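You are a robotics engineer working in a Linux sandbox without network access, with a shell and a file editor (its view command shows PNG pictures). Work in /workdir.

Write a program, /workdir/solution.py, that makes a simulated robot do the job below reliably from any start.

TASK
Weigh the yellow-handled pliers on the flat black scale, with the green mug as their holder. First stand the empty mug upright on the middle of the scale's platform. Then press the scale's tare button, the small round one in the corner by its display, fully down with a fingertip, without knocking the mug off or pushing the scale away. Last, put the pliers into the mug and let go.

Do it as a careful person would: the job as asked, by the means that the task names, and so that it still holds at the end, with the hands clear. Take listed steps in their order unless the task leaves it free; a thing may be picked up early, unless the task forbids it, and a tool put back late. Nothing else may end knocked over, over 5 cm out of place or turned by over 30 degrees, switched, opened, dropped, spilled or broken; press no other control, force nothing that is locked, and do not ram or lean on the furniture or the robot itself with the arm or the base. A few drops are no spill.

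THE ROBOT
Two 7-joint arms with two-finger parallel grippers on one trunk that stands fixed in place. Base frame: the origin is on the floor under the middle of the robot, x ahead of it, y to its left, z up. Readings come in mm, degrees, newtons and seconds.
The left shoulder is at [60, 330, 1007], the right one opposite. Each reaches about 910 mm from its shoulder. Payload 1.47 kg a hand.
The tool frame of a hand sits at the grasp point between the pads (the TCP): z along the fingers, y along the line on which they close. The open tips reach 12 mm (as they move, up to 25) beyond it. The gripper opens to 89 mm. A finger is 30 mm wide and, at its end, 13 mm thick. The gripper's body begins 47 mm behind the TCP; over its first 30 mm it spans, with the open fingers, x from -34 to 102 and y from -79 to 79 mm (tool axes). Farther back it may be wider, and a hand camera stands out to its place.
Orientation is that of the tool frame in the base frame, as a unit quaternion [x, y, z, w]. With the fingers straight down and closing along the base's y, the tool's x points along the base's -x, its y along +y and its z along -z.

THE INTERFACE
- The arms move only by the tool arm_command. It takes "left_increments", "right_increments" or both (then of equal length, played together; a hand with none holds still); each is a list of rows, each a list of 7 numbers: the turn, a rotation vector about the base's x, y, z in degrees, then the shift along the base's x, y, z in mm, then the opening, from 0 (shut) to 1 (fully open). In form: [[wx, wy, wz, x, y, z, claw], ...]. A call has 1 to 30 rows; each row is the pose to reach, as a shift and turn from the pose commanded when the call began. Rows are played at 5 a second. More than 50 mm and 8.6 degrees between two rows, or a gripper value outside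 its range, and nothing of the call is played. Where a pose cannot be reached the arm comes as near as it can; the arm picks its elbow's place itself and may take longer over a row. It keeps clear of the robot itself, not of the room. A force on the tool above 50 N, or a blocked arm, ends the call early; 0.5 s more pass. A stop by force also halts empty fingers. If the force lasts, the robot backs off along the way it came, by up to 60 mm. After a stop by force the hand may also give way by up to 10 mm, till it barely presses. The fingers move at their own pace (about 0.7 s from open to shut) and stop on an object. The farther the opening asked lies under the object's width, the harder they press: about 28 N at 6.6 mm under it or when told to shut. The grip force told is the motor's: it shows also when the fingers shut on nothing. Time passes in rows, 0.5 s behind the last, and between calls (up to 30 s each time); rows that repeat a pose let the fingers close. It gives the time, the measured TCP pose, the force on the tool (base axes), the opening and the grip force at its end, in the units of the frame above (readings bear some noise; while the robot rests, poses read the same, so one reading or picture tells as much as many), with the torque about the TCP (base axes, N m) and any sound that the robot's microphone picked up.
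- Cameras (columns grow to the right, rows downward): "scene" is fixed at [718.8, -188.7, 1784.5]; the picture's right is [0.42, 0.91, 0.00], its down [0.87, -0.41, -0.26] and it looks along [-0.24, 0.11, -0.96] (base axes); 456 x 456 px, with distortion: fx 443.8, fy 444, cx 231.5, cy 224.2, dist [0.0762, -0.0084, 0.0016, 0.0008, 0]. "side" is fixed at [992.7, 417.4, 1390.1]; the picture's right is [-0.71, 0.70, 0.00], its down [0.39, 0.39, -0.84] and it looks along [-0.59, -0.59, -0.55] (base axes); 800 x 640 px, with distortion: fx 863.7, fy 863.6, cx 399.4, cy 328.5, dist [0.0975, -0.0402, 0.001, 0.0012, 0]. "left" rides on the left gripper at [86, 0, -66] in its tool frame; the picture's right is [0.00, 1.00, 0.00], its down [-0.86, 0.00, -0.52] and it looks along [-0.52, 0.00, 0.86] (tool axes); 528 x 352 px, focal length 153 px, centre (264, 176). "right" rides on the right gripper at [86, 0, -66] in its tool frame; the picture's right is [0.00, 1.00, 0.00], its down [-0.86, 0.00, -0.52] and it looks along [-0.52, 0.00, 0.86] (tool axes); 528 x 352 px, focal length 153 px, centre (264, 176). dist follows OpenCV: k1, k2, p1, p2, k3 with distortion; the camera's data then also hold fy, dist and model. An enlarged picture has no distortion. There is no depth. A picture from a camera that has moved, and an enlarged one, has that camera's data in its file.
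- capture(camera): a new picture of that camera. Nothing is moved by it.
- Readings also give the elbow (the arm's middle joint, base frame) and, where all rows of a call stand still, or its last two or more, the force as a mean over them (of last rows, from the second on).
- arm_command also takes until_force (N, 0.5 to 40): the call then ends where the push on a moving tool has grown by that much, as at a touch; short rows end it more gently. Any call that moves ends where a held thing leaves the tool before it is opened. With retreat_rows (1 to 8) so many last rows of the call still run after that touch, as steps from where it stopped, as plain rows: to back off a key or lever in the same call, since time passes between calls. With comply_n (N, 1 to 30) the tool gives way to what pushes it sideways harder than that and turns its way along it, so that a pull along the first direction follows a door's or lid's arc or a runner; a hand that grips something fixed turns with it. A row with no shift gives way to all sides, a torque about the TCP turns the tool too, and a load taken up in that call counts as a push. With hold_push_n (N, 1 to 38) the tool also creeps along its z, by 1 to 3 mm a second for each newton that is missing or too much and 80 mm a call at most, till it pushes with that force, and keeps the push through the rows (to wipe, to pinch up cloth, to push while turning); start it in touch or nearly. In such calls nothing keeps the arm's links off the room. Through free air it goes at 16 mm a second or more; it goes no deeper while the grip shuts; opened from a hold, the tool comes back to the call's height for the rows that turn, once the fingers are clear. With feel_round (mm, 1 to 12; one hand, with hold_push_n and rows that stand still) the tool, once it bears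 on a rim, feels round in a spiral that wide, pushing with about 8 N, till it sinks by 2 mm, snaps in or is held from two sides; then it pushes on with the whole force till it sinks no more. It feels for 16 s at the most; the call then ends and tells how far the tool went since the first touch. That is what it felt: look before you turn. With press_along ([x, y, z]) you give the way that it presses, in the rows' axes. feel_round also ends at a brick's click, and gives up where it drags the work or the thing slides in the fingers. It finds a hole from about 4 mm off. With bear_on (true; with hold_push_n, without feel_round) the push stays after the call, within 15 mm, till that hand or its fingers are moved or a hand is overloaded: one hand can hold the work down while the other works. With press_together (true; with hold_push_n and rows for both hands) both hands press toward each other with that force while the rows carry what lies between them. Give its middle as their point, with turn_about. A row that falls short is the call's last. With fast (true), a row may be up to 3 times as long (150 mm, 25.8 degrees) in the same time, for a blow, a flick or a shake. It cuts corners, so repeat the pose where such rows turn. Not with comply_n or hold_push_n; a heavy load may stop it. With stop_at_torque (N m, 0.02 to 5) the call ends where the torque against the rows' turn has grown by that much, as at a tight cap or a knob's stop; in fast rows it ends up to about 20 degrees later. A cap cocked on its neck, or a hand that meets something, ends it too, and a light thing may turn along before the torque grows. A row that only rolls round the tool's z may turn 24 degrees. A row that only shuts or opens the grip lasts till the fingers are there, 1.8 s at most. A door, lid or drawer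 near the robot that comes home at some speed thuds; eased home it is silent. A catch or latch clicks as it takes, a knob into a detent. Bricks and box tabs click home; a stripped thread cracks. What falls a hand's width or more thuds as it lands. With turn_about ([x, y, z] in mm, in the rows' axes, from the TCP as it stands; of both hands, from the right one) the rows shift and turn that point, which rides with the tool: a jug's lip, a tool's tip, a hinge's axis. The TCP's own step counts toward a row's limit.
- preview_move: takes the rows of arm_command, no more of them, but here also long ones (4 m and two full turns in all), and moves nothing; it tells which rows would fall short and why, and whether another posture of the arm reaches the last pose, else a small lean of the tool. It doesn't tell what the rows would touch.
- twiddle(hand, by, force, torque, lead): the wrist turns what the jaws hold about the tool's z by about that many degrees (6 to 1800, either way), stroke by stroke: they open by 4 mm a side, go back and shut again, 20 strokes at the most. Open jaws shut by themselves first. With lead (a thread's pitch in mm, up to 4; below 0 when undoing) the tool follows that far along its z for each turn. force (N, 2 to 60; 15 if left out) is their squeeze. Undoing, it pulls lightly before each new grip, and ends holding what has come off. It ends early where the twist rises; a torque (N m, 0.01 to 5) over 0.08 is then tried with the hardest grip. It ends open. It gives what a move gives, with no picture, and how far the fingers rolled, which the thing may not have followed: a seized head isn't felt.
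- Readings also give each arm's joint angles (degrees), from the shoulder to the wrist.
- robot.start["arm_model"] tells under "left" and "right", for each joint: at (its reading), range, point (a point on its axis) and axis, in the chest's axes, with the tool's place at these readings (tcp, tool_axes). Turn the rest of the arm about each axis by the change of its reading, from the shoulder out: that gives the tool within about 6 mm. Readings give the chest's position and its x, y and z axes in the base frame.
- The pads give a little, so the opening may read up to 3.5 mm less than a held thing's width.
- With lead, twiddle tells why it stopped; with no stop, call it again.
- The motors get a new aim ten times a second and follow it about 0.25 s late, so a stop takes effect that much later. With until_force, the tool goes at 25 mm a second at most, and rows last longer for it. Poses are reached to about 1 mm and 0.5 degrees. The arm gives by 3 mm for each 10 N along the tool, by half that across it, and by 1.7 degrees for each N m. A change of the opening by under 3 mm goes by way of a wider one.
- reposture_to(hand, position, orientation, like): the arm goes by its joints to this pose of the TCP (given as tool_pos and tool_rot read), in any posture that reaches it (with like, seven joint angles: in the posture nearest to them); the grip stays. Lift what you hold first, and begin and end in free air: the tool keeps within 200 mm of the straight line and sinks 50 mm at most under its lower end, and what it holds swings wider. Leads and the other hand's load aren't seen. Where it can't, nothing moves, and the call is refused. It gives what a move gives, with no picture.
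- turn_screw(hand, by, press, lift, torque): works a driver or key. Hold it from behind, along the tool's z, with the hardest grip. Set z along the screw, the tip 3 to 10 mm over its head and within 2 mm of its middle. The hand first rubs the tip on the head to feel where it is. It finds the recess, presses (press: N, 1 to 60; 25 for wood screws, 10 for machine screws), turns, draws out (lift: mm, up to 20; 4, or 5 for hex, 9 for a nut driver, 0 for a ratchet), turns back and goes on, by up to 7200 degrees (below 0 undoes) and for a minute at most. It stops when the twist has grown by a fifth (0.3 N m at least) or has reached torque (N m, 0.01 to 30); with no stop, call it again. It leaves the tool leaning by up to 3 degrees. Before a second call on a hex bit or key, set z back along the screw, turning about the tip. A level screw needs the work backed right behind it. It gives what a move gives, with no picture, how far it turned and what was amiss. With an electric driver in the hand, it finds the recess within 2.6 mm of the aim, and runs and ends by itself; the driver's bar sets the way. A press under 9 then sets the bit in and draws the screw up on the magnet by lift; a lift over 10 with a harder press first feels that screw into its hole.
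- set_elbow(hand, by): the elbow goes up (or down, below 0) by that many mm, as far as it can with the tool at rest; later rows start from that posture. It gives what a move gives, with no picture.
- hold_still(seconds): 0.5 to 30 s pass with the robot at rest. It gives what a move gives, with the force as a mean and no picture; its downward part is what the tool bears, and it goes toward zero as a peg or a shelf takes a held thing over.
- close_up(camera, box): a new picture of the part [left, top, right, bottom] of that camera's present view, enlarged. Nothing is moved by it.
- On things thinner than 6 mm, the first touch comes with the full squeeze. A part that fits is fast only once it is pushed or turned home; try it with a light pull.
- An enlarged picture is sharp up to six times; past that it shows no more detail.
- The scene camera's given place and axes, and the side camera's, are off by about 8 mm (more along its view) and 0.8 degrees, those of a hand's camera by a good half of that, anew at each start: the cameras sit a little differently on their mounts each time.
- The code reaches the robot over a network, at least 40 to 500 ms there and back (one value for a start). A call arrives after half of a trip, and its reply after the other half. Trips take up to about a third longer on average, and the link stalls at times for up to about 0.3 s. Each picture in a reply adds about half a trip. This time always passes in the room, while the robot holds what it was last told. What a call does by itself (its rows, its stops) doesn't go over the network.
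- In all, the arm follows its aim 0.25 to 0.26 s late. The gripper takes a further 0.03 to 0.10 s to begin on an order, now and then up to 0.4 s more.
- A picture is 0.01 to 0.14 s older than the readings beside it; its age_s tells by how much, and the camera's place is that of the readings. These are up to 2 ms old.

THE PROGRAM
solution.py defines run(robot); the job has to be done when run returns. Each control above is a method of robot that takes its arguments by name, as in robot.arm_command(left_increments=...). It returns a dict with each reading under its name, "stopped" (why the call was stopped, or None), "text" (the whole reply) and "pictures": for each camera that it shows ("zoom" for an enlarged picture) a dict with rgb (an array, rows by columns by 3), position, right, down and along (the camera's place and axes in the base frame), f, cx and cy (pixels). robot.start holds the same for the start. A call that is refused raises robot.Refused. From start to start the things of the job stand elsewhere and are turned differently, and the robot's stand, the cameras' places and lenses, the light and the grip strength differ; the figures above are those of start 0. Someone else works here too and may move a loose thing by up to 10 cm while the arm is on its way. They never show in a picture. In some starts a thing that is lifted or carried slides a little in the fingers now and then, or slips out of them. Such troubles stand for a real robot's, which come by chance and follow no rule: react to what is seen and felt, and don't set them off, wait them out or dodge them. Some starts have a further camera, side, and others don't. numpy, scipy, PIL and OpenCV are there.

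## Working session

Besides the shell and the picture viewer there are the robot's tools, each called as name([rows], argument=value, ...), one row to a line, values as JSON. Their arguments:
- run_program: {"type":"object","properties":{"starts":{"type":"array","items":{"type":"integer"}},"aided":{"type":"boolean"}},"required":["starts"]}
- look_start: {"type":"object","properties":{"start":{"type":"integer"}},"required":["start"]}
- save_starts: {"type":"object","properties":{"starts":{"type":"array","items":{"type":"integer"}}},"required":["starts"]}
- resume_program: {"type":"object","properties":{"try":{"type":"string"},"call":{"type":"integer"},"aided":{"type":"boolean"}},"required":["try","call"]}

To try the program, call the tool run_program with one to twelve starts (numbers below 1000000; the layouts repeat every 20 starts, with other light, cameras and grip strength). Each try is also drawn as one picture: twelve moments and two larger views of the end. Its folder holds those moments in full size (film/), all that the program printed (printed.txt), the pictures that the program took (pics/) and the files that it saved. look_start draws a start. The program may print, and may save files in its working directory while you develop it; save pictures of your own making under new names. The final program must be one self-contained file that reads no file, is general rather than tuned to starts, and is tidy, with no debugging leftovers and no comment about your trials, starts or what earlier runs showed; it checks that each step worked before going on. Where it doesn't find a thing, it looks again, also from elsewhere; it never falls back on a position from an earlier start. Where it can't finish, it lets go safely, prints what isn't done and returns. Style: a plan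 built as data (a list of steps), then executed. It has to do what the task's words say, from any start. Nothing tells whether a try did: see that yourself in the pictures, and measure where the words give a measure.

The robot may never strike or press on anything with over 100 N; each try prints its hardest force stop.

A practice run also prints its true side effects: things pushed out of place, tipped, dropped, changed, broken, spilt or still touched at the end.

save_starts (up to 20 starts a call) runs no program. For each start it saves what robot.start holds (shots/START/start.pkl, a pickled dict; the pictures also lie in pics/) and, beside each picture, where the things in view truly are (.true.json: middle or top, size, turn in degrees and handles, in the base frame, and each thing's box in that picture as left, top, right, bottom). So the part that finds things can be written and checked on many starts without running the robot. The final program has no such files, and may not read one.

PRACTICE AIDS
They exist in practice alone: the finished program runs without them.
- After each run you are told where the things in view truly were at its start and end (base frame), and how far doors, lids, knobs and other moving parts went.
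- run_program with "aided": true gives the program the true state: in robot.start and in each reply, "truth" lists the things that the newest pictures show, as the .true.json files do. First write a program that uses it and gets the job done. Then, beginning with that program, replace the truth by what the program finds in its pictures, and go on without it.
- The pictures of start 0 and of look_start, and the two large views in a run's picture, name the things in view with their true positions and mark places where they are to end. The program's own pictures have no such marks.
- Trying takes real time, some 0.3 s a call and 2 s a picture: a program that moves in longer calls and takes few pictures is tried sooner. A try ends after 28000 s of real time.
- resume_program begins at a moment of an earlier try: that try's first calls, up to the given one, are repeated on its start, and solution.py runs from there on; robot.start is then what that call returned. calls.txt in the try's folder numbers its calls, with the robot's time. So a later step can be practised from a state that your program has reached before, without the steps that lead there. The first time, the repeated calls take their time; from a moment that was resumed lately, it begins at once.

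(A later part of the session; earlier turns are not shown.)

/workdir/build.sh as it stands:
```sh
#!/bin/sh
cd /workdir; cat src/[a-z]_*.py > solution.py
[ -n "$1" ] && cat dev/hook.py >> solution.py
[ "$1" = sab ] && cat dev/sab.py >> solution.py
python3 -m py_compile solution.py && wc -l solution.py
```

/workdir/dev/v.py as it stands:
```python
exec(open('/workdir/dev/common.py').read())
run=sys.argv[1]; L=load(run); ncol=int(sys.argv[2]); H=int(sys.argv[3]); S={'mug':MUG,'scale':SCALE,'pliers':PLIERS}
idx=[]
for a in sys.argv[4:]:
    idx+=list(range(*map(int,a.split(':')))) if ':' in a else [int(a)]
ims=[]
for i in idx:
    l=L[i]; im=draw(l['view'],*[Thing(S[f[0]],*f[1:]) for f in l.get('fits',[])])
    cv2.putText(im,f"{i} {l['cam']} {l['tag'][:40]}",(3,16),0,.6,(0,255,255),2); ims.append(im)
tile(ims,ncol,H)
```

View /workdir/dev/t.png

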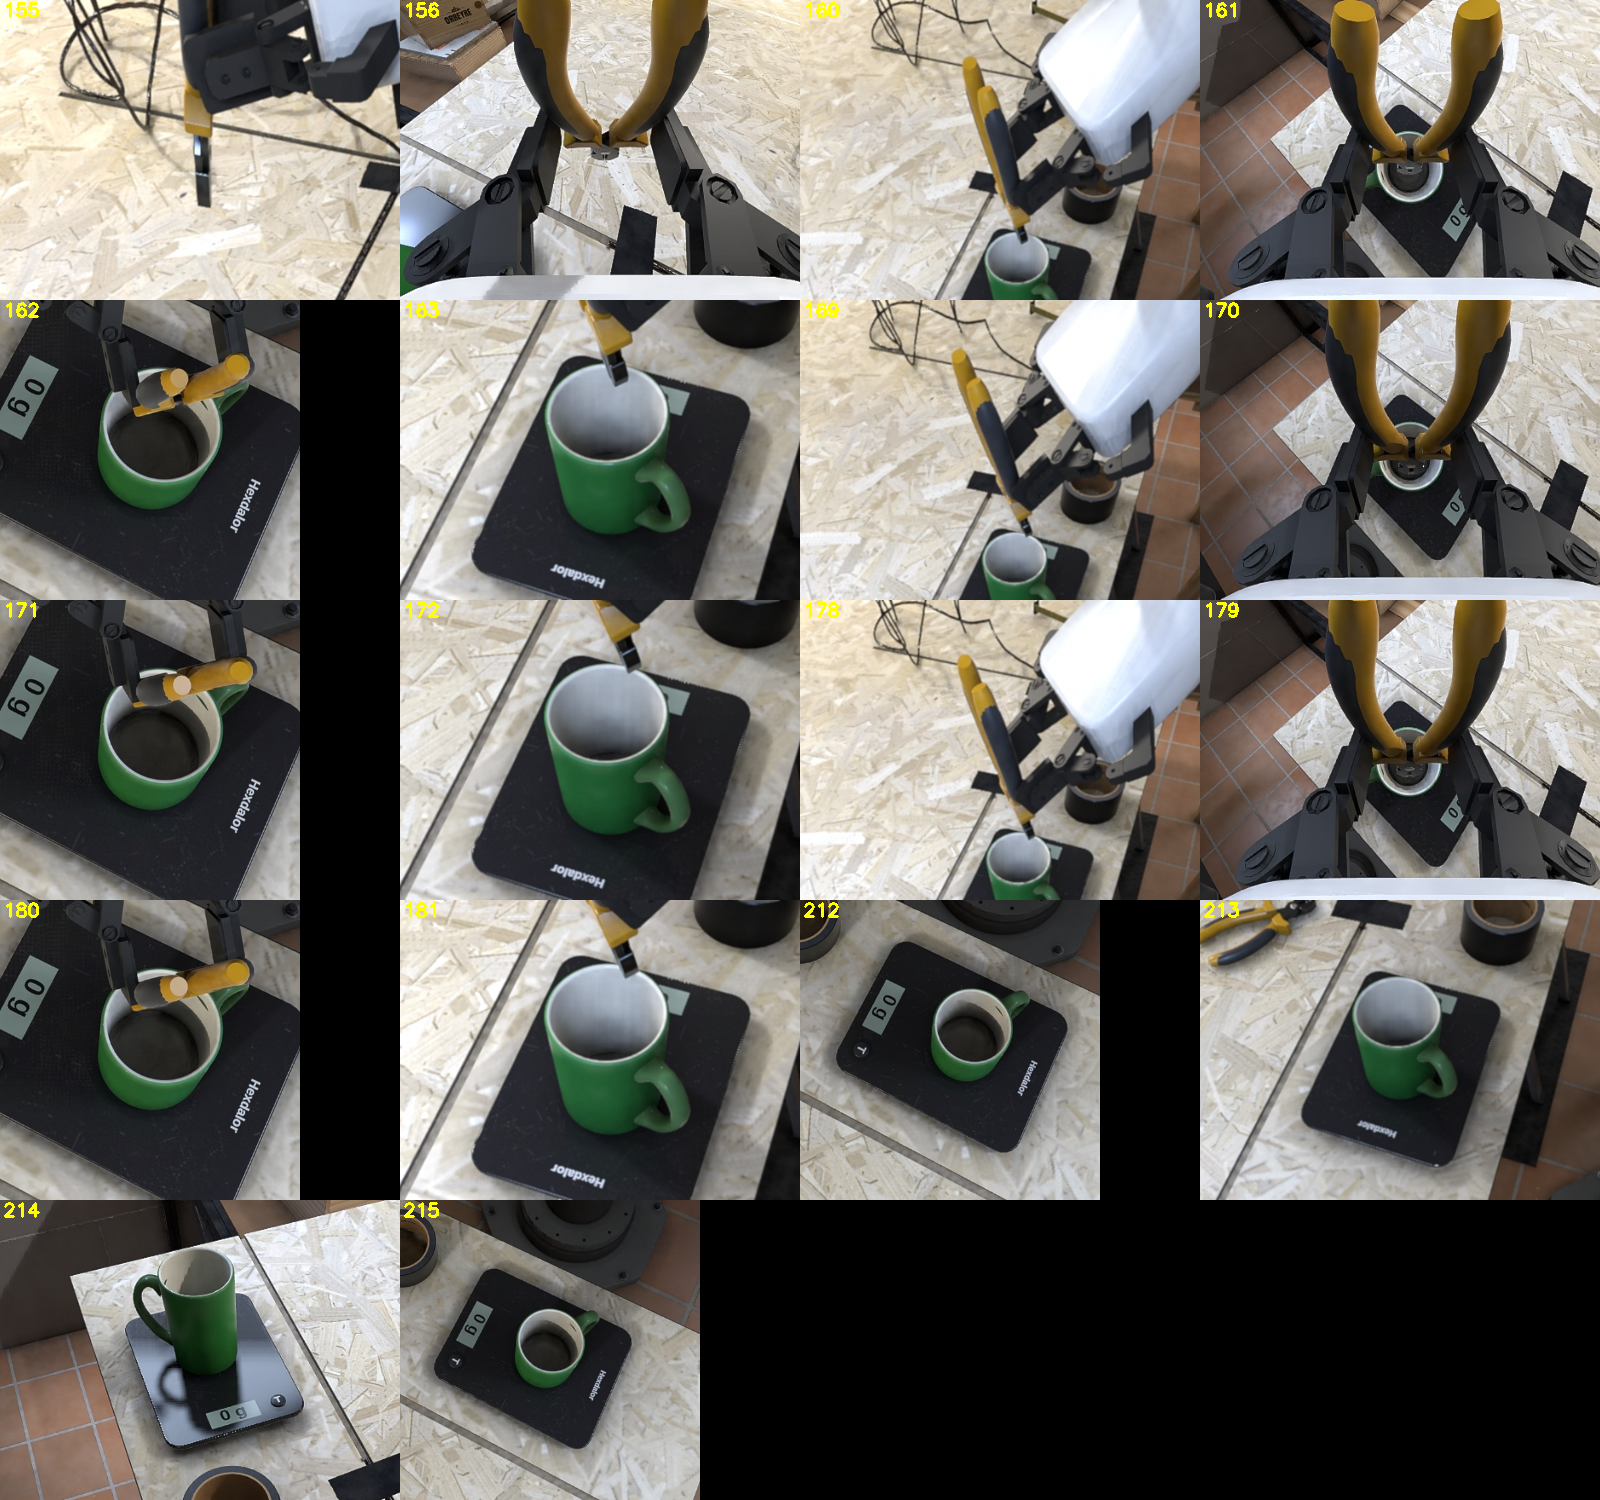

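```bash
cd /workdir; ./build.sh dev; md5sum solution.py; cat dev/tr.sh; cat src/c_shapes.py
```

```text
1320 solution.py
ecd03c8fbb1135f56be414da8d82504e  solution.py
#!/bin/sh
# run, before, after
grep -v still runs/$1/trace.txt | sed -E 's/ q \[[^]]*\]//; s/ E \[[^]]*\]//; s/stopped in row [0-9]+ \([a-z ]+\)://; s/the force on the tool changed by as much.*/TOUCH/; s/ +/ /g; s/; the commanded.*//' | grep -B${2:-4} -A${3:-3} -E "${4:-PRINT (stand|put|press|clear|survey)}" | cut -c1-190

# ---------------------------------------------------------------- the things' shapes
#
# A shape gives its edges as an eye (in the thing's own frame) sees them: rows of point, direction and
# channel. Looking from the eye along an edge's direction, the channel is higher on the left.
# It lies within `size` of its `middle` and counts as seen when a share of `enough` of its edges shows.
# It rests on its `feet`, or on one of them where it `leans` on something (by these angles about its y).

def polyline(corners, channel, spacing=3.0):
    rows = []
    for a, b in zip(np.array(corners[:-1], float), np.array(corners[1:], float)):
        count = max(1, round(np.linalg.norm(b - a) / spacing))
        rows += [[*(a + (b - a) * (i + 0.5) / count), *unit(b - a), channel] for i in range(count)]
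    return np.array(rows)


def ring(radius, height, channel, count=60):
    """A level circle, anticlockwise from above."""
    angles = np.arange(count) * 360 / count
    return np.column_stack([radius * heading(angles) + height * UP, heading(angles + 90), [channel] * count])


def backwards(edges):
    return edges * [1, 1, 1, -1, -1, -1, 1]


def prism_outline(top, bottom, eye):
    """Where the two anticlockwise rims of a prism form its outline, with the prism on the left."""
    parts = []
    for rim, end_seen, way in ((top, eye[2] > top[0, 2], 1), (bottom, eye[2] < bottom[0, 2], -1)):
        wall_seen = (np.cross(rim[:, 3:6], UP) * (eye - rim[:, :3])).sum(1) > 0
        part = rim[wall_seen != end_seen]
        parts.append(part if (way > 0) == end_seen else backwards(part))
    return np.vstack(parts)


class Mug:
    """Origin in the middle of the rim, z along the axis, x toward the handle."""

    name = "mug"
    RADIUS, HEIGHT, DEPTH = 39.6, 95.0, 87.0
    middle, size, enough = (0, 0, -HEIGHT / 2), 75, 0.18
    feet, leans = [(RADIUS, 0, -HEIGHT), (-RADIUS, 0, -HEIGHT)], (14, 26)
    yaw_step, gapes = 40, (0,)
    HANDLE = polyline([(41, 0, -14), (50, 0, -12), (61, 0, -14), (69, 0, -24), (71, 0, -38), (69, 0, -52),
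                       (61, 0, -66), (50, 0, -76), (41, 0, -80)], GREEN, 5)
    GLAZE = backwards(ring(37.7, 0, GREEN))
    RIMS = ring(RADIUS, -1, GREEN), ring(RADIUS - 1.5, 1 - HEIGHT, GREEN)

    def body_edges(self, eye):
        parts = [prism_outline(*self.RIMS, eye)] + [self.GLAZE] * int(eye[2] > 5)
        if np.hypot(*eye[:2]) > self.RADIUS:
            spread = np.degrees(np.arccos(self.RADIUS / np.hypot(*eye[:2])))
            slope = np.hypot(*eye[:2]) / np.linalg.norm(eye + self.HEIGHT / 2 * UP)
            for side in (1, -1):
                spot = self.RADIUS * heading(bearing(eye) + side * spread)
                parts.append(polyline([spot - 88 * UP, spot - 4 * UP][::side], GREEN, 4 / slope))
        return np.vstack(parts)

    def covers(self, points, eye):
        """Which points lie in line with the mug's body."""
        ways = unit(points - eye)
        samples = points[:, None] + np.arange(-150, 150, 3)[:, None] * ways[:, None]
        return ((np.hypot(samples[..., 0], samples[..., 1]) < self.RADIUS + 2)
                & (np.abs(samples[..., 2] + self.HEIGHT / 2) < self.HEIGHT / 2 + 2)).any(1)

    def edges(self, eye, gape=0.0):
        handle = np.vstack([self.HANDLE, backwards(self.HANDLE)])
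        across = unit(np.cross(handle[:, 3:6], eye - handle[:, :3]))
        handle[:, :3] += across * (5 + 2.3 * across[:, 1:2] ** 2)
        return np.vstack([self.body_edges(eye), handle[~self.covers(handle[:, :3], eye)]])


class Scale:
    """Origin in the middle of the top, y from the display toward the platform."""

    name = "scale"
    middle, size, enough = (0, 0, 0), 135, 0.3
    feet, leans = [(0, 0, -18)], ()
    yaw_step, gapes = 4, (0,)
    HALF_SIZE, CORNER = np.array([84.5, 109.5]), 20.0
    PLATFORM = np.array([0.0, 18.0, 0.0])
    BUTTON = np.array([55.0, -86.0, 3.0])
    DISPLAY, DISPLAY_HALF_SIZE = np.array([0.0, -86.0, 0.5]), np.array([30.0, 12.0, 0.0])

    def __init__(self):
        corners = [(1, 1), (-1, 1), (-1, -1), (1, -1), (1, 1)]
        outline = [np.r_[(self.HALF_SIZE - self.CORNER) * corner, 0] + self.CORNER * heading(90 * i + angle)
                   for i, corner in enumerate(corners) for angle in range(0, 91, 30)][:17]
        self.rims = [polyline([point - depth * UP for point in outline], LIGHT, 6) for depth in (2, 5)]
        self.display = polyline([self.DISPLAY + self.DISPLAY_HALF_SIZE * (*corner, 0) for corner in corners], LIGHT)

    def edges(self, eye, gape=0.0):
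        return np.vstack([backwards(prism_outline(*self.rims, eye)), self.display])


class Pliers:
    """Origin in the pivot, x toward the ends of the handles; `gape` is the angle by which they stand open.

    HOLDS are the places along x to carry them by, SQUEEZES those to shut them at, the best first.
    """

    name = "pliers"
    middle, size, enough = (50, 0, 0), 85, 0.3
    NOSE, GUARDS, END, HALF_THICKNESS = -30.0, 26.0, 133.0, 8.5
    feet, leans = [(NOSE, 0, -HALF_THICKNESS), (END, 0, -HALF_THICKNESS)], (-40, -25, -12, 12, 25, 40)
    yaw_step, gapes = 5, (0, 12, 25)
    HOLDS, SQUEEZES = (85, 73, 97, 62, 108), (22, 34, -20)
    HALF = np.vstack([
        polyline([(23, 2.5, 4), (36, 5, 2), (48, 8, 0), (60, 11.2, 0), (75, 14.5, 0), (88, 15.6, 0), (100, 15, 0),
                  (110, 13.3, 0), (126, 10.5, 0), (133, 10.5, 0), (133.5, 20.5, 0), (125, 23.5, 1),
                  (118, 19.5, 7), (110, 20, 7.5), (100, 21.5, 7.5), (90, 22, 7.5), (80, 21.5, 7.5), (70, 20, 7.5),
                  (60, 17.5, 7.5), (49, 16, 7), (41, 20, 2), (37, 18.5, 4), (27, 28, 4), (22, 27, 4),
                  (24, 16, 4), (23, 2.5, 4)], ORANGE, 4),
        polyline([(42, 20.5, 0), (50, 24.5, 0), (60, 28, 0), (70, 30.3, 0), (80, 31.7, 0), (90, 32, 0),
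                  (100, 31.3, 0), (110, 29.3, 0), (118, 26.7, 0), (124, 24, 0)], LIGHT, 4),
        polyline([(5, 10, 0), (22, 13.5, 0)], LIGHT, 4),
        polyline([(-6.5, -11.3, 0), (-18, -11.3, 0), (-30, -3.5, 0), (-30, 0, 0)], LIGHT, 4)])

    def edges(self, eye, gape=0.0):
        swing = turn(gape / 2 * UP).T
        half = np.column_stack([self.HALF[:, :3] @ swing, self.HALF[:, 3:6] @ swing, self.HALF[:, 6]])
        both = np.vstack([half, backwards(half * [1, -1, 1, 1, -1, 1, 1])])
        return both if eye[2] > 0 else both * [1, -1, -1, 1, -1, -1, 1]


MUG, SCALE, PLIERS = Mug(), Scale(), Pliers()


# ---------------------------------------------------------------- fitting shapes to pictures

CLEAR_STEP = np.array([0.35, 0.14, 0.3])
RESTING, FREE = np.array([1, 1, 0, 0, 0, 1, 1]), np.ones(7)


@dataclass
class Thing:
    """A shape at a pose; `support` is the share of its edges that the last pictures bore out."""

    shape: object
    origin: np.ndarray
    axes: np.ndarray
    gape: float = 0.0
    support: float = 0.0

    def point(self, local):
        return self.origin + np.asarray(local) @ self.axes.T

    def local(self, point):
        return (point - self.origin) @ self.axes

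    @property
    def middle(self):
        return self.point(self.shape.middle)

    @property
    def bottom(self):
        return self.point(self.shape.feet)[:, 2].min()

    @property
    def yaw(self):
        return bearing(self.axes[:, 0])

    @property
    def tilt(self):
        return np.degrees(np.arccos(np.clip(self.axes[2, 2], -1, 1)))

    def distance(self, other):
        """How far it lies from another pose of the same thing."""
        return max(np.linalg.norm(self.origin - other.origin), np.linalg.norm(self.middle - other.middle))

    def moved(self, step):
        """After a shift, a turn about the origin and a change of gape."""
        return Thing(self.shape, self.origin + step[:3], turn(step[3:6]) @ self.axes,
                     float(np.clip(self.gape + step[6], 0, 30)))

    def edges(self, view):
        """Points, the directions across the line of sight in which the channel falls, and the channels."""
        edges = self.shape.edges(self.local(view.eye), self.gape)
        points = self.point(edges[:, :3])
        return points, unit(np.cross(edges[:, 3:6] @ self.axes.T, view.eye - points)), edges[:, 6].astype(int)


def seek_edges(thing, view, reach):
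    """For the thing's edges: how each answers to a step of the pose, how far off it shows, and how clearly."""
    points, across, channel = thing.edges(view)
    pixel = np.linalg.norm(thing.origin - view.eye) / view.focal[0]
    width = max(2, round(1.1 * pixel / 0.3))
    offsets = np.arange(-round(reach / 0.3) - width, round(reach / 0.3) + width + 1) * 0.3
    values, inside = view.sample(points[:, None] + offsets[:, None] * across[:, None])
    rows = np.arange(len(points))
    profile = values[rows, :, channel] / CLEAR_STEP[channel, None]
    fall, offsets = profile[:, :-2 * width] - profile[:, 2 * width:], offsets[width:-width]
    fall[:, 1:-1] *= (fall[:, 1:-1] >= fall[:, :-2]) & (fall[:, 1:-1] >= fall[:, 2:])
    best = 1 + (np.minimum(fall, 2 + 0.1 * fall) * np.exp(-0.5 * (offsets / reach) ** 2))[:, 1:-1].argmax(1)
    swing = np.radians(np.cross(points - thing.origin, across))
    halves = np.where(rows < len(rows) / 2, 0.5, -0.5) * np.sign(thing.local(view.eye)[2]) * (thing.shape is PLIERS)
    response = np.column_stack([across, swing, halves * (swing @ thing.axes[:, 2])])
    return response, offsets[best], np.clip(2 * fall[rows, best] - 1, 0, 1) * inside.all(1)


def refine(thing, views, freedom=RESTING, reaches=(8, 6, 4, 3, 2.5, 2.5)):
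    """Move the thing, within its freedom, until its edges lie on those in the pictures."""
    for reach in reaches:
        response, offset, strength = zip(*[seek_edges(thing, view, reach) for view in views])
        counts = [len(part) for part in offset]
        response, offset, strength = np.vstack(response) * freedom, np.concatenate(offset), np.concatenate(strength)
        step = np.zeros(7)
        for tolerance in (reach, reach / 2, reach / 3, reach / 4):
            weighted = response.T * strength / (1 + ((offset - response @ step) / tolerance) ** 2) ** 2
            step = np.linalg.solve(weighted @ response + 0.05 * np.eye(7), weighted @ offset)
        thing = thing.moved(step)
    borne_out = np.split(strength * (np.abs(offset - response @ step) < 1.3), np.cumsum(counts)[:-1])
    thing.support = np.sqrt(np.mean([part.mean() ** 2 for part in borne_out]))
    return thing


def edge_field(view, grid):
    """On the grid: for each channel the direction in which it falls, of length near 1 at a clear edge."""
    values, inside = view.sample(grid)
    values = cv2.GaussianBlur(values, (0, 0), 0.9)
    fall = -0.4 * np.stack([cv2.Sobel(values, -1, 1, 0), cv2.Sobel(values, -1, 0, 1)], -1) / CLEAR_STEP[:, None]
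    fall /= np.sqrt((fall ** 2).sum(-1, keepdims=True) + 0.5)
    return (fall * inside[..., None, None]).astype(np.float32)


def search(guesses, view, reach, step):
    """Slide the guesses (all with one origin) over their level plane; the three best fits that lie apart."""
    centre, margin = guesses[0].origin, round(150 / step)
    grid = level_grid(centre, step * (round(reach / step) + margin), step)
    field = np.ascontiguousarray(np.moveaxis(edge_field(view, grid), (2, 3), (0, 1)))
    size = len(grid) - 2 * margin
    scores = np.zeros((len(guesses), size, size), np.float32)
    for guess, score in zip(guesses, scores):
        points, across, channel = (part[::round(step / 3)] for part in guess.edges(view))
        spots = view.eye + (points - view.eye) * (centre[2] - view.eye[2]) / (points[:, 2:] - view.eye[2])
        cells = np.rint((spots - centre)[:, :2] / step).astype(int) + margin
        weights = (unit(across[:, :2]) / len(points)).tolist()
        for (column, row), (x, y), c in zip(np.clip(cells, 0, 2 * margin), weights, channel):
            part = field[c, :, row:row + size, column:column + size]
            score += x * part[0] + y * part[1]
    fits = []
    for _ in range(3):
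        index, row, column = np.unravel_index(scores.argmax(), scores.shape)
        fits.append(replace(guesses[index], origin=grid[row + margin, column + margin], support=scores.max()))
        apart = round(reach / step / 6)
        scores[:, max(0, row - apart):row + apart + 1, max(0, column - apart):column + apart + 1] = -1
    return fits


def resting(shape, spot, yaw=0, lean=0, gape=0):
    """The shape resting on a level surface, with its origin over this spot."""
    axes = turn(yaw * UP) @ turn([0, lean, 0])
    return Thing(shape, spot - Thing(shape, np.zeros(3), axes).bottom * UP, axes, gape)


def resting_guesses(shape, spot, lean=0, coarseness=1):
    return [resting(shape, spot, yaw, lean, gape)
            for yaw in range(0, 360, shape.yaw_step * coarseness) for gape in shape.gapes[::coarseness]]


def turn_handle(mug, views):
    """The mug turned about its axis to where its handle shows."""
    def greenness(angle):
        turned, total = mug.moved(np.r_[0, 0, 0, angle * mug.axes[:, 2], 0]), 0
        for view in views:
            free = ~MUG.covers(MUG.HANDLE[:, :3], turned.local(view.eye))
            values, inside = view.sample(turned.point(MUG.HANDLE[None, :, :3]))
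            green = values[0, :, GREEN] - view.usual[GREEN]
            total += (np.clip(green, 0, 0.35) - 0.1) @ (free & inside[0])
        return total

    return mug.moved(np.r_[0, 0, 0, max(range(0, 360, 4), key=greenness) * mug.axes[:, 2], 0])


def find_resting(shape, views, spot, reach, lean=0):
    """The best fit of a shape that rests on a level surface, at this spot's height and within reach of it."""
    guesses, freedom = resting_guesses(shape, spot, lean), FREE if lean else RESTING
    fits = [refine(guess, views, freedom) for view in views for guess in search(guesses, view, reach, 3)]
    if shape is MUG:
        fits = [refine(turn_handle(fit, views), views, freedom, reaches=(4, 3, 2.5)) for fit in fits]
    return max(fits, key=lambda thing: thing.support)


def read_display(scale, view):
    """What the display shows: "zero" (one digit), "load" (three), or None where it can't be made out."""
    x, y = np.meshgrid(np.arange(-27, 27.5, 0.5), np.arange(-4, 8.5, 0.5))
    values, inside = view.sample(scale.point(SCALE.DISPLAY + np.stack([x, y, np.zeros_like(x)], -1)))
    ink = values[..., LIGHT] < np.percentile(values[..., LIGHT], 85) - 0.4
    left, figure, sign, right = (ink[(low < x) & (x < high)].mean()
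                                 for low, high in ((-25, -18), (-15, -4), (4, 15), (18, 25)))
    if inside.all() and 0.2 < figure < 0.85:
        if max(left, right) < 0.03 and 0.2 < sign < 0.85:
            return "zero"
        if 0.15 < min(left, right) and max(left, right) < 0.85:
            return "load"
    return None


def yellow_above(mug, views, radius, low, high):
    """The volume (cm3) in this part of the space over the mug's rim that looks yellow in two views or more."""
    points = np.vstack([level_grid(height * UP, radius, 3).reshape(1, -1, 3) for height in range(low, high, 3)])
    votes = 0
    for view in views:
        values, inside = view.sample(mug.point(points))
        votes = votes + (inside & (values[..., ORANGE] - view.usual[ORANGE] > 0.4))
    return ((votes >= 2) & (np.hypot(points[..., 0], points[..., 1]) < radius)).sum() * 0.3 ** 3


def handles_stick_out(mug, views):
    """Whether the pliers' handles come out of the mug's mouth and stand above it."""
    return min(yellow_above(mug, views, 33, -15, 3), yellow_above(mug, views, 85, 30, 75)) > 2
```

run_program(starts=[515], aided=true)

```text
start 515: the program ran to its end; ended at 341 s after 209 calls; force stops 0; side effects: tape roll was pushed out of place; picture: runs/018_start515/film.png
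truly, at the start (base frame, mm): mug middle [780.0, 23.0, 847.0], turned 157.0 degrees; kitchen scale pan top [580.0, 118.0, 818.0], turned 0.0 degrees; kitchen scale tare button middle [635.0, 14.0, 819.0], slid to -0.0 (shut 0.0, open 2.0); pliers middle [534.0, -293.0, 808.0], turned -21.0 degrees; duct tape roll middle [532.0, -124.0, 825.0], turned -52.0 degrees; kitchen scale middle [580.0, 100.0, 809.0], turned 0.0 degrees; pliers handle middle [535.0, -319.0, 809.0], turned to 0.0 degrees (shut 0.0, open 28.0)
truly, at the end (base frame, mm): mug middle [562.0, 123.0, 865.0], turned 158.0 degrees; kitchen scale pan top [580.0, 118.0, 818.0], turned 0.0 degrees; kitchen scale tare button middle [635.0, 14.0, 819.0], slid to -0.0 (shut 0.0, open 2.0); pliers middle [580.0, 127.0, 899.0], turned 42.0 degrees; roller wheel middle [558.0, -389.0, 816.0], turned to -0.2 degrees (shut 0.0, open 360.0); seam roller middle [519.0, -451.0, 812.0], turned -122.0 degrees; pliers handle middle [598.0, 111.0, 909.0], turned to 0.0 degrees (shut 0.0, open 28.0); duct tape roll middle [557.0, -175.0, 825.0], turned -52.0 degrees; tape release button middle [596.0, -532.0, 817.0], slid to -0.0 (shut 0.0, open 3.0); tape measure middle [573.0, -559.0, 817.0], turned -21.0 degrees; tape strip middle [699.0, -410.0, 800.0], turned -86.0 degrees; kitchen scale middle [580.0, 100.0, 809.0], turned 0.0 degrees; pencil middle [325.0, -605.0, 804.0], turned -98.0 degrees; measuring tape middle [657.0, -619.0, 817.0], slid to 50.0 (shut 0.0, open 50.0)
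truly, parts that move: kitchen scale tare button slides from 0 (shut) to 2 (open) mm: -0 at the start, -0 to 2 on the way, -0 at the end; pliers handle turns from 0 (shut) to 28 (open) degrees: 0 at the start, 0 to 28 on the way, 0 at the end; roller wheel turns from 0 (shut) to 360 (open) degrees: -0.2 at the start, -0.2 to -0.2 on the way, -0.2 at the end; tape release button slides from 0 (shut) to 3 (open) mm: -0 at the start, -0 to -0 on the way, -0 at the end; measuring tape slides from 0 (shut) to 50 (open) mm: 50 at the start, 44 to 50 on the way, 50 at the end
put the pliers into the mug: the pliers can't be seen at the expected place
put the pliers into the mug: the hand doesn't hold the pliers
Done.
t=334 pics=103 real=440
```

```bash
cd /workdir; dev/tr.sh 018_start515 28 22 "PRINT put"
```

```text
 90.2 l press_tare/swing [ 624.4 18.5 1033.9 -61.1 -0.1] F [0.2, 0.0, 0.3] gap 88.8 0.1 
 92.2 l press_tare/grip [ 625.2 18. 1034.5 -61.1 0. ] F [0.0, 0.2, -0.8] gap 0.0 22.9 
 93.6 l press_tare/go [632.8 11.6 953.3 -61.1 0. ] F [-0.8, 0.6, -0.1] gap 0.0 22.5 
SEE 40 ['l'] scale [578.8 100.5 817.3] yaw -0 tilt 0 gape 0 s 0.76 ERR [-1.2 0.5 -0.7] a -0 ttilt 0
 97.4 l press_tare/go [632.2 14.1 891.8 -61.1 0. ] F [-0.1, 1.1, -0.5] gap 0.0 22.3 
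 98.4 l press_tare/go [633.7 13.7 894.9 -61.1 0. ] F [-0.5, -0.2, -0.4] gap 0.0 22.7 
SEE 41 ['l'] scale [578.4 100.5 817.3] yaw -0 tilt 0 gape 0 s 0.72 ERR [-1.6 0.5 -0.7] a -0 ttilt 0
 101.3 l press_tare/go [633.3 15. 854.9 -61.1 0.2] F [-0.5, -0.8, 0.1] gap 0.0 22.8 
 102.3 l press_tare/go [633.5 13.7 852. -61.1 0.2] F [0.0, 0.5, -0.1] gap 0.0 23.1 
 105.6 l press_tare [634.4 13.8 843.2 -61.1 0. ] F [-0.5, 0.6, 2.2] gap 0.0 22.4 TOUCH
 108.2 l press_tare [634.8 13.8 842.4 -61.1 0.1] F [-4.9, 2.4, 10.9] gap 0.0 22.0 
 111.5 l press_tare/go [633.1 13.8 945.2 -61.1 0. ] F [-0.5, -0.4, -0.8] gap 0.0 22.4 
 112.5 l press_tare/go [632.3 14.9 954.5 -61.1 0.2] F [-0.3, 0.9, 0.9] gap 0.0 23.0 
 114.1 l press_tare/grip [631.7 14.8 954.6 -61.3 0. ] F [-0.4, -0.6, -0.8] gap 88.5 0.1 
SEE 42 ['l'] scale [578.8 100.2 817.3] yaw -0 tilt 0 gape 0 s 0.74 ERR [-1.2 0.2 -0.7] a -0 ttilt 0
DISPLAY left zero
 116.3 l clear_hand [ 633. 15.8 1026. -61.3 0.1] F [-0.2, -0.9, -0.2] gap 88.5 0.0 
 117.3 l clear_hand [ 624.4 21.5 1036.7 -61.3 -0.2] F [0.5, 0.2, 0.2] gap 88.5 0.0 
 119.5 l clear_hand/swing [ 479.3 348.7 1114.1 -71. 51.9] F [-0.5, -0.5, -1.2] gap 88.5 0.1 
SEE 43 ['s', 'l', 'r'] scale [578.7 99.5 817.3] yaw -0 tilt 0 gape 0 s 0.74 ERR [-1.3 -0.5 -0.7] a -0 ttilt 0
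SEE 43 ['s', 'l', 'r'] mug [577.6 115.3 912.3] yaw 157 tilt 0 gape 0 s 0.53 ERR [-1.7 -0.7 -0.7] a -1 ttilt 0 0:0.25/0 0:0.53/0 14:0.52/1 26:0.51/1
SEE 49 ['s', 'l', 'r'] pliers [ 481.5 -283.1 807.8] yaw -21 tilt 0 gape 1 s 0.74 ERR [-1.5 -0. -0.7] a 0 ttilt 0 0:0.75/0 -40:0.36/35 -25:0.46/18 -12:0.65/5 12:0.76/2 25:0.49/13 40:0.40/36
 144.4 r pick_pliers/straddle_pliers/grip [ 478.4 -367.8 1121.7 69.6 51.9] F [0.4, -0.4, -0.2] gap 77.0 0.1 
 147.4 r pick_pliers/straddle_pliers/approach/swing [ 539.6 -305. 1033.7 -20.6 0.1] F [-0.1, -0.3, 0.0] gap 77.0 0.0 
 149.1 r pick_pliers/straddle_pliers/approach/go [ 539.4 -305.8 934.1 -20.5 0.1] F [0.0, -0.1, -0.4] gap 77.0 0.0 
SEE 52 ['r'] pliers [ 481. -282.6 807.8] yaw -21 tilt 0 gape 1 s 0.86 ERR [-1.9 0.6 -0.7] a 0 ttilt 0
 152.4 r pick_pliers/straddle_pliers/approach/go [ 538.6 -304.8 888.4 -20.5 0.1] F [0.9, -0.2, -0.5] gap 77.0 0.0 
SEE 53 ['r'] pliers [ 481.9 -256.6 807.8] yaw -7 tilt 0 gape 25 s 0.41 ERR [-23.2 -32.9 -0.7] a -1 ttilt 0
PRINT put the pliers into the mug: the pliers can't be seen at the expected place
 154.9 r clear_hand [ 540.6 -303.9 958.8 -20.5 0.2] F [0.1, 0.8, 0.1] gap 77.0 0.0 
 156.3 r clear_hand [ 540.4 -301.5 1034.6 -20.5 0.2] F [-0.2, -0.1, -0.1] gap 77.0 0.0 
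 157.5 r clear_hand/grip [ 540.4 -301.4 1034.4 -20.5 0.2] F [0.2, -0.1, -0.4] gap 88.9 0.1 
 160.6 r clear_hand/swing [ 478.3 -368.2 1114.3 69.9 52. ] F [0.1, -0.1, -0.6] gap 88.9 0.0 
SEE 54 ['s', 'l', 'r'] scale [578.7 99.6 817.3] yaw -0 tilt 0 gape 0 s 0.73 ERR [-1.3 -0.4 -0.7] a -0 ttilt 0
SEE 54 ['s', 'l', 'r'] mug [577.5 115.4 912.3] yaw 157 tilt 0 gape 0 s 0.54 ERR [-1.8 -0.6 -0.7] a -1 ttilt 0 0:0.25/0 0:0.54/0 14:0.52/1 26:0.52/1
YELLOW 0.0 0.0
SEE 60 ['s', 'l', 'r'] pliers [ 505.7 -215.7 807.8] yaw -21 tilt 0 gape 28 s 0.69 ERR [-2.4 0.1 -0.7] a -14 ttilt 0 0:0.69/0 -40:0.27/39 -25:0.55/3 -12:0.71/2 12:0.72/2 25:0.43/18 40:0.35/30
 181.8 r ready_pliers/straddle_pliers/grip [ 478.3 -368.2 1114.5 69.8 52. ] F [0.3, -0.3, 0.5] gap 43.9 0.2 
 185.1 r ready_pliers/straddle_pliers/approach/swing [ 487. -207.9 1034. -20.7 0. ] F [-0.4, 0.4, 0.2] gap 43.9 0.1 
 186.7 r ready_pliers/straddle_pliers/approach/go [ 490. -210.2 937. -20.7 0. ] F [0.2, 0.6, 0.2] gap 43.9 0.1 
 187.7 r ready_pliers/straddle_pliers/approach/go [ 485.7 -207.5 936.9 -20.3 0. ] F [-0.2, -0.6, 0.6] gap 43.9 0.0 
SEE 64 ['r'] pliers [ 505.5 -214.2 807.8] yaw -21 tilt 0 gape 28 s 0.87 ERR [-2.6 1.6 -0.7] a -14 ttilt 0
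 191.1 r ready_pliers/straddle_pliers/approach/go [ 483.6 -207.5 893. -20.3 0. ] F [-0.4, 0.1, -0.5] gap 43.9 0.2 
 192.1 r ready_pliers/straddle_pliers/approach/go [ 486.6 -207.2 890.5 -20.7 0. ] F [-0.8, -0.6, 0.0] gap 43.9 0.0 
SEE 65 ['r'] pliers [ 505.2 -214.2 807.8] yaw -21 tilt 0 gape 28 s 0.79 ERR [-2.9 1.6 -0.7] a -14 ttilt 0
 195.1 r ready_pliers/straddle_pliers/approach/go [ 486.2 -206.1 854.2 -20.7 0. ] F [0.2, -0.4, -0.1] gap 43.9 0.1 
SEE 66 ['r'] pliers [ 504.8 -213.9 807.8] yaw -21 tilt 0 gape 28 s 0.68 ERR [-3.3 1.9 -0.7] a -14 ttilt 0
 197.7 r ready_pliers/straddle_pliers/approach/go [ 486.7 -206.2 827.5 -20.7 0.3] F [0.2, 0.5, 3.3] gap 44.4 1.1 
SEE 67 ['r'] pliers [ 504.3 -213.6 807.8] yaw -21 tilt 0 gape 28 s 0.52 ERR [-3.7 2.1 -0.7] a -14 ttilt 0
 199.8 r ready_pliers/grip [ 490.6 -204.5 833. -20.5 0.7] F [1.9, 2.5, 11.9] gap 23.2 28.0 
 202.6 r ready_pliers [ 514.5 -248.9 833.3 -20.3 0.5] F [-1.3, 0.1, 11.5] gap 23.2 27.5 
 204.7 r ready_pliers/grip [ 514.3 -249. 833.4 -20.3 0.5] F [-0.8, 0.5, -0.1] gap 43.6 0.1 
 206.5 r ready_pliers/clear_hand [ 510.5 -249.5 895.2 -20.7 0. ] F [0.2, -0.5, -0.5] gap 43.6 0.0 
 208.3 r ready_pliers/clear_hand [ 508.8 -249.5 1032.6 -20.7 0. ] F [-0.5, -0.9, 0.0] gap 43.6 0.1 
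 209.7 r ready_pliers/clear_hand/grip [ 508.8 -249.5 1032.5 -20.7 0. ] F [0.1, -0.3, -0.4] gap 88.6 0.0 
 212.8 r ready_pliers/clear_hand/swing [ 477.7 -368.1 1114.1 69.8 52.1] F [0.3, -1.3, 0.1] gap 88.6 0.1 
SEE 68 ['s', 'l', 'r'] pliers [ 537.2 -256.9 807.8] yaw -21 tilt 0 gape 1 s 0.68 ERR [-1.8 0.2 -0.7] a 0 ttilt 0 0:0.68/0 -40:0.29/28 -25:0.41/14 -12:0.48/2 12:0.72/2 25:0.43/23 40:0.32/34
 226.7 r pick_pliers/straddle_pliers/grip [ 477.9 -367.8 1114.2 69.9 52. ] F [-0.3, 0.1, -0.1] gap 78.7 0.1 
 229.8 r pick_pliers/straddle_pliers/approach/swing [ 616.3 -287.3 1034.2 -21. -0.1] F [-0.1, -0.3, -0.3] gap 78.7 0.1 
 231.4 r pick_pliers/straddle_pliers/approach/go [ 616.9 -287.2 934.2 -20.9 -0.1] F [0.4, -0.2, -0.4] gap 78.7 0.1 
SEE 71 ['r'] pliers [ 536.3 -256.6 807.8] yaw -21 tilt 0 gape 1 s 0.89 ERR [-2.6 0.6 -0.7] a 0 ttilt 0
 234.8 r pick_pliers/straddle_pliers/approach/go [ 615.5 -287.4 887.5 -20.9 -0.1] F [0.1, -0.1, 0.4] gap 78.7 0.0 
SEE 72 ['r'] pliers [ 536. -256.2 807.8] yaw -21 tilt 0 gape 1 s 0.85 ERR [-2.9 0.9 -0.7] a 0 ttilt 0
 237.7 r pick_pliers/straddle_pliers/approach/go [ 615. -285.7 849. -20.9 -0.1] F [-0.7, 0.3, -0.2] gap 78.7 0.1 
SEE 73 ['r'] pliers [ 535.6 -256.2 807.8] yaw -21 tilt 0 gape 1 s 0.80 ERR [-3.3 0.9 -0.7] a 0 ttilt 0
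 240.6 r pick_pliers/straddle_pliers/approach/go [ 615.1 -287.3 821.9 -20.9 -0.1] F [0.1, -0.1, -0.7] gap 78.7 0.1 
SEE 74 ['r'] pliers [ 536.6 -256.9 807.8] yaw -21 tilt 0 gape 1 s 0.73 ERR [-2.3 0.2 -0.7] a 0 ttilt 0
 242.8 r pick_pliers/lift/grip [ 614.3 -287.5 822.4 -20.9 -0.1] F [-0.1, 0.3, 1.0] gap 57.8 27.9 
 245.6 r pick_pliers/lift/go [ 615.2 -286.8 897.6 -20.9 -0. ] F [0.2, 0.6, 0.5] gap 52.0 2.6 
PRINT put the pliers into the mug: the hand doesn't hold the pliers
 247.2 r clear_hand/let_go/grip [ 614.6 -286.7 896.5 -20.9 -0. ] F [0.0, -0.1, 0.3] gap 88.8 0.1 
 249.2 r clear_hand [ 614.2 -287.7 967.9 -20.9 -0. ] F [-0.2, 0.4, -0.3] gap 88.8 0.1 
 250.6 r clear_hand [ 614.4 -287. 1034.4 -20.9 -0. ] F [0.2, 0.0, -0.5] gap 88.8 0.1 
 253.6 r clear_hand/swing [ 478.3 -367.9 1114.3 69.8 51.9] F [-0.3, 0.1, 0.1] gap 88.8 0.1 
SEE 75 ['s', 'l', 'r'] scale [578.7 99.7 817.3] yaw -0 tilt 0 gape 0 s 0.72 ERR [-1.3 -0.3 -0.7] a -0 ttilt 0
SEE 75 ['s', 'l', 'r'] mug [577.4 115.5 912.3] yaw 157 tilt 0 gape 0 s 0.53 ERR [-1.9 -0.5 -0.7] a -1 ttilt 0 0:0.25/0 0:0.53/0 14:0.52/1 26:0.53/1
YELLOW 0.0 0.0
SEE 84 ['s', 'l', 'r'] pliers [ 549.5 -257.4 807.8] yaw -28 tilt 0 gape 3 s 0.72 ERR [-1.5 1.3 -0.7] a -2 ttilt 0 0:0.72/0 -40:0.39/33 -25:0.46/14 -12:0.72/2 12:0.72/2 25:0.42/21 40:0.33/34
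 280.5 r pick_pliers/straddle_pliers/grip [ 478.6 -368.2 1114.3 69.8 51.9] F [0.3, 0.0, 0.3] gap 82.8 0.1 
 283.7 r pick_pliers/straddle_pliers/approach/swing [ 625.3 -297.1 1033.9 -27.7 -0.1] F [-0.2, 0.1, -0.3] gap 82.8 0.1 
 285.3 r pick_pliers/straddle_pliers/approach/go [ 621.6 -296.3 934.4 -27.7 -0.2] F [0.6, -0.5, 0.3] gap 82.8 0.0 
 286.3 r pick_pliers/straddle_pliers/approach/go [ 626.6 -296.2 931.8 -27.7 -0.2] F [-0.4, -0.6, 0.0] gap 82.8 0.0 
SEE 87 ['r'] pliers [ 548.7 -257. 807.8] yaw -28 tilt 0 gape 3 s 0.88 ERR [-2.3 1.7 -0.7] a -2 ttilt 0
 289.6 r pick_pliers/straddle_pliers/approach/go [ 626.5 -296.7 885.4 -27.7 -0.2] F [0.0, 0.3, 0.6] gap 82.8 0.2 
 290.6 r pick_pliers/straddle_pliers/approach/go [ 624.4 -296.3 887.3 -27.7 0.2] F [0.2, -0.4, 0.1] gap 82.8 0.0 
SEE 88 ['r'] pliers [ 548.2 -256.5 807.8] yaw -28 tilt 0 gape 3 s 0.84 ERR [-2.8 2.3 -0.7] a -2 ttilt 0
 293.6 r pick_pliers/straddle_pliers/approach/go [ 624.6 -295.6 851.5 -27.7 0.2] F [0.6, 0.0, 0.6] gap 82.8 0.0 
SEE 89 ['r'] pliers [ 548.3 -256.5 807.8] yaw -28 tilt 0 gape 3 s 0.81 ERR [-2.7 2.3 -0.7] a -2 ttilt 0
 296.2 r pick_pliers/straddle_pliers/approach/go [ 624.3 -294.8 823.4 -27.7 0.2] F [0.2, 0.0, -0.3] gap 82.8 0.1 
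SEE 90 ['r'] pliers [ 548.2 -256.5 807.8] yaw -28 tilt 0 gape 3 s 0.73 ERR [-2.8 2.2 -0.7] a -2 ttilt 0
 298.3 r pick_pliers/lift/grip [ 624.3 -294.7 823.7 -27.7 0.2] F [-0.2, 1.2, -0.1] gap 58.0 27.9 
 301.1 r pick_pliers/lift/go [ 624.6 -294.7 898.2 -27.7 0.4] F [0.6, -0.7, -1.7] gap 58.0 28.0 
```

View /workdir/runs/018_start515/film.png

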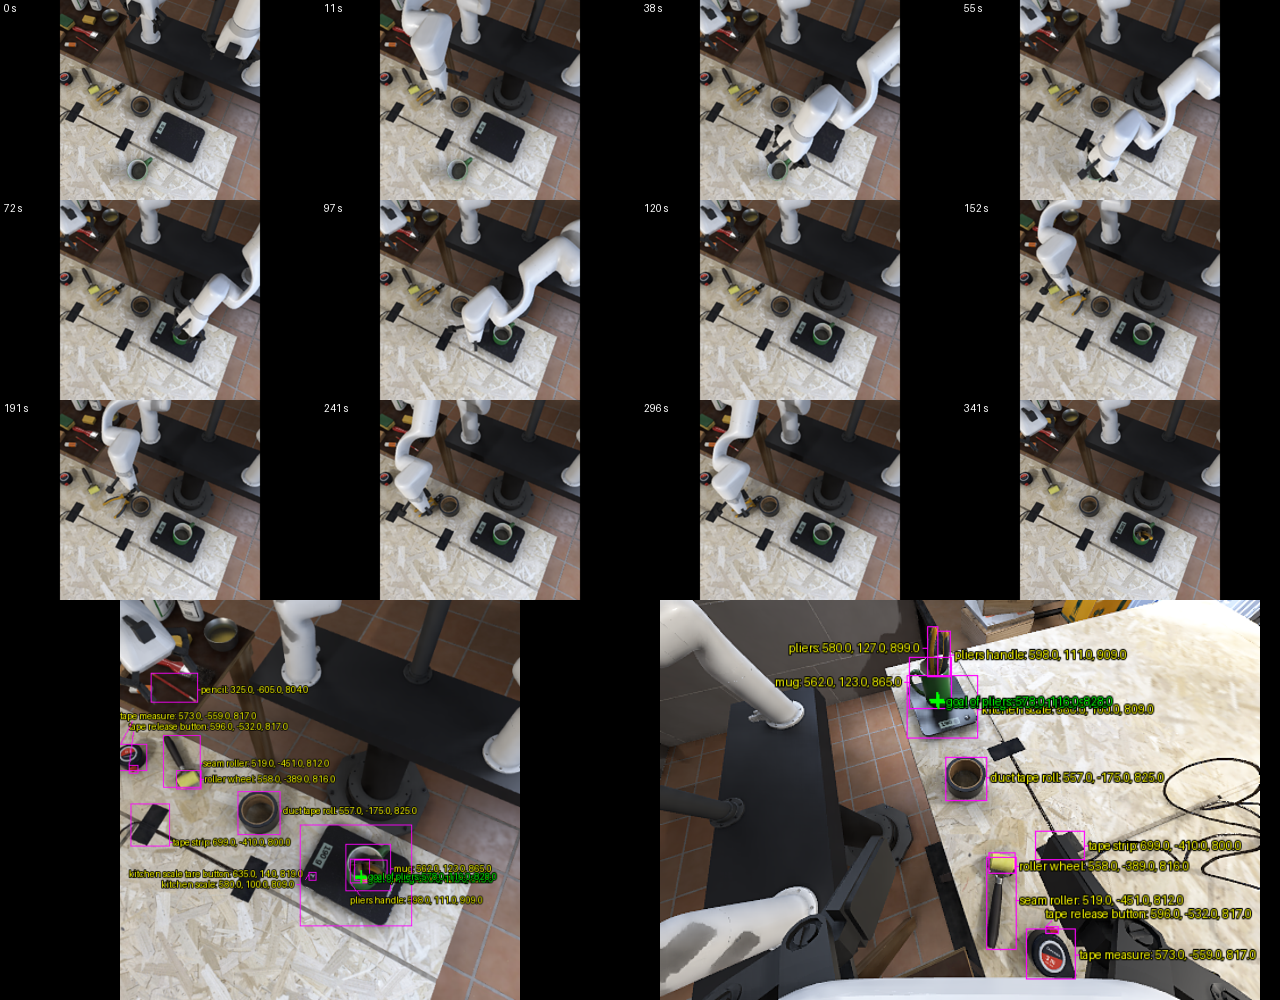

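```bash
cd /workdir; python3 dev/v.py 018_start515 3 380 60:71; cat src/b_view.py | sed -n 1,110p
```

```text
# ---------------------------------------------------------------- pictures

LIGHT, GREEN, ORANGE = range(3)


class View:
    """A picture and its camera, corrected by the mount's error (shift and turn in its own axes)."""

    def __init__(self, camera, picture, error):
        self.camera = camera
        self.rgb = picture["rgb"]
        self.given_eye = np.array(picture["position"], float)
        self.given_axes = Rotation.from_matrix(
            np.column_stack([picture[axis] for axis in ("right", "down", "along")])).as_matrix()
        self.focal = np.array([picture["f"], picture.get("fy", picture["f"])])
        self.middle = np.array([picture["cx"], picture["cy"]]) - 0.5
        self.distortion = picture.get("dist", np.zeros(5))
        self.size = np.array(self.rgb.shape[1::-1])
        self.correct(error)

    def correct(self, error):
        self.eye = self.given_eye + self.given_axes @ error[:3]
        self.axes = self.given_axes @ turn(error[3:])

    @cached_property
    def channels(self):
        """LIGHT, GREEN and ORANGE as logarithms: their steps don't depend on exposure or colour cast."""
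        r, g, b = cv2.split(np.log(cv2.GaussianBlur(self.rgb.astype(np.float32), (0, 0), 0.6) + 15))
        return cv2.merge([(r + g + b) / 3, g - 0.75 * r - 0.25 * b, r - b])

    @cached_property
    def usual(self):
        """The channels of the picture's brighter half: the bench, as a rule."""
        pixels = self.channels[::4, ::4].reshape(-1, 3)
        return np.median(pixels[pixels[:, LIGHT] >= np.median(pixels[:, LIGHT])], axis=0)

    def project(self, points):
        local = (points - self.eye) @ self.axes
        x, y = (np.clip(local[..., i] / np.maximum(local[..., 2], 1e-3), -9, 9) for i in (0, 1))
        k1, k2, p1, p2, k3 = self.distortion
        r2 = np.minimum(x * x + y * y, 1)
        gain = 1 + r2 * (k1 + r2 * (k2 + r2 * k3))
        bent = [x * gain + 2 * p1 * x * y + p2 * (r2 + 2 * x * x),
                y * gain + 2 * p2 * x * y + p1 * (r2 + 2 * y * y)]
        return np.stack(bent, -1) * self.focal + self.middle

    def contains(self, pixels):
        return ((pixels >= 0) & (pixels <= self.size - 1)).all(-1)

    def sample(self, points):
        """The channels at a two-dimensional array of points, and which of them are in the picture."""
        pixels = self.project(points).astype(np.float32)
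        values = cv2.remap(self.channels, pixels, None, cv2.INTER_LINEAR, borderMode=cv2.BORDER_REPLICATE)
        return values, self.contains(pixels)


def level_grid(centre, reach, step):
    """Points on the level plane through `centre`; columns run along x, rows along y."""
    x, y = np.meshgrid(*[np.arange(-reach, reach + step / 2, step)] * 2)
    return centre + np.stack([x, y, np.zeros_like(x)], -1)


def texture_features(view, centre, reach):
    """SIFT features of the view rectified to a level plane: rays (camera axes), angles, descriptors."""
    step = reach / 250
    grid = level_grid(centre, reach, step)
    values, inside = view.sample(grid)
    light = values[..., LIGHT]
    detail = np.clip(128 + 600 * (light - cv2.GaussianBlur(light, (0, 0), 9)), 0, 255).astype(np.uint8)
    mask = cv2.erode(inside.astype(np.uint8), np.ones((13, 13)))
    keys, descriptors = cv2.SIFT_create(2500, contrastThreshold=0.02).detectAndCompute(detail, mask)
    points = grid[0, 0] + step * np.array([(*key.pt, 0) for key in keys]).reshape(-1, 3)
    return (points - view.eye) @ view.axes, np.array([key.angle for key in keys]), descriptors


def match_texture(views, centre, reach):
    """For each pair of views, the rays that show the same spots: (view, rays, view, rays)."""
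    features = [(view, *texture_features(view, centre, reach)) for view in views]
    features = [entry for entry in features if len(entry[1]) > 10]
    pairs = []
    for (a, rays_a, angle_a, code_a), (b, rays_b, angle_b, code_b) in itertools.combinations(features, 2):
        same = [(best.queryIdx, best.trainIdx) for best, second in cv2.BFMatcher().knnMatch(code_a, code_b, 2)
                if best.distance < 0.8 * second.distance
                and abs(wrap(angle_a[best.queryIdx] - angle_b[best.trainIdx])) < 20]
        if len(same) >= 10:
            i, j = np.array(same[::1 + len(same) // 120]).T
            pairs.append((a, rays_a[i], b, rays_b[j]))
    return pairs


def mismatch(pairs, height):
    """How far apart matched rays meet the level plane at this height."""
    def spots(view, rays):
        ways = rays @ view.axes.T
        return view.eye[:2] + ways[:, :2] * (height - view.eye[2]) / ways[:, 2:]

    return np.vstack([spots(a, rays_a) - spots(b, rays_b) for a, rays_a, b, rays_b in pairs])


def commonest_height(pairs, heights):
    """The height at which most of the matched texture lies."""
    return max(heights, key=lambda height: np.exp(-(mismatch(pairs, height) ** 2).sum(1) / 20 ** 2).sum())


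def adjust_cameras(pairs, height):
    """The mounts' errors and the bench's height that make the views agree, and the misfit that is left."""
    spread = {"left": [5] * 3 + [0.5] * 3, "right": [5] * 3 + [0.5] * 3, "scene": [8] * 3 + [0.8] * 3}
    views = {view for pair in pairs for view in pair[::2]}
```

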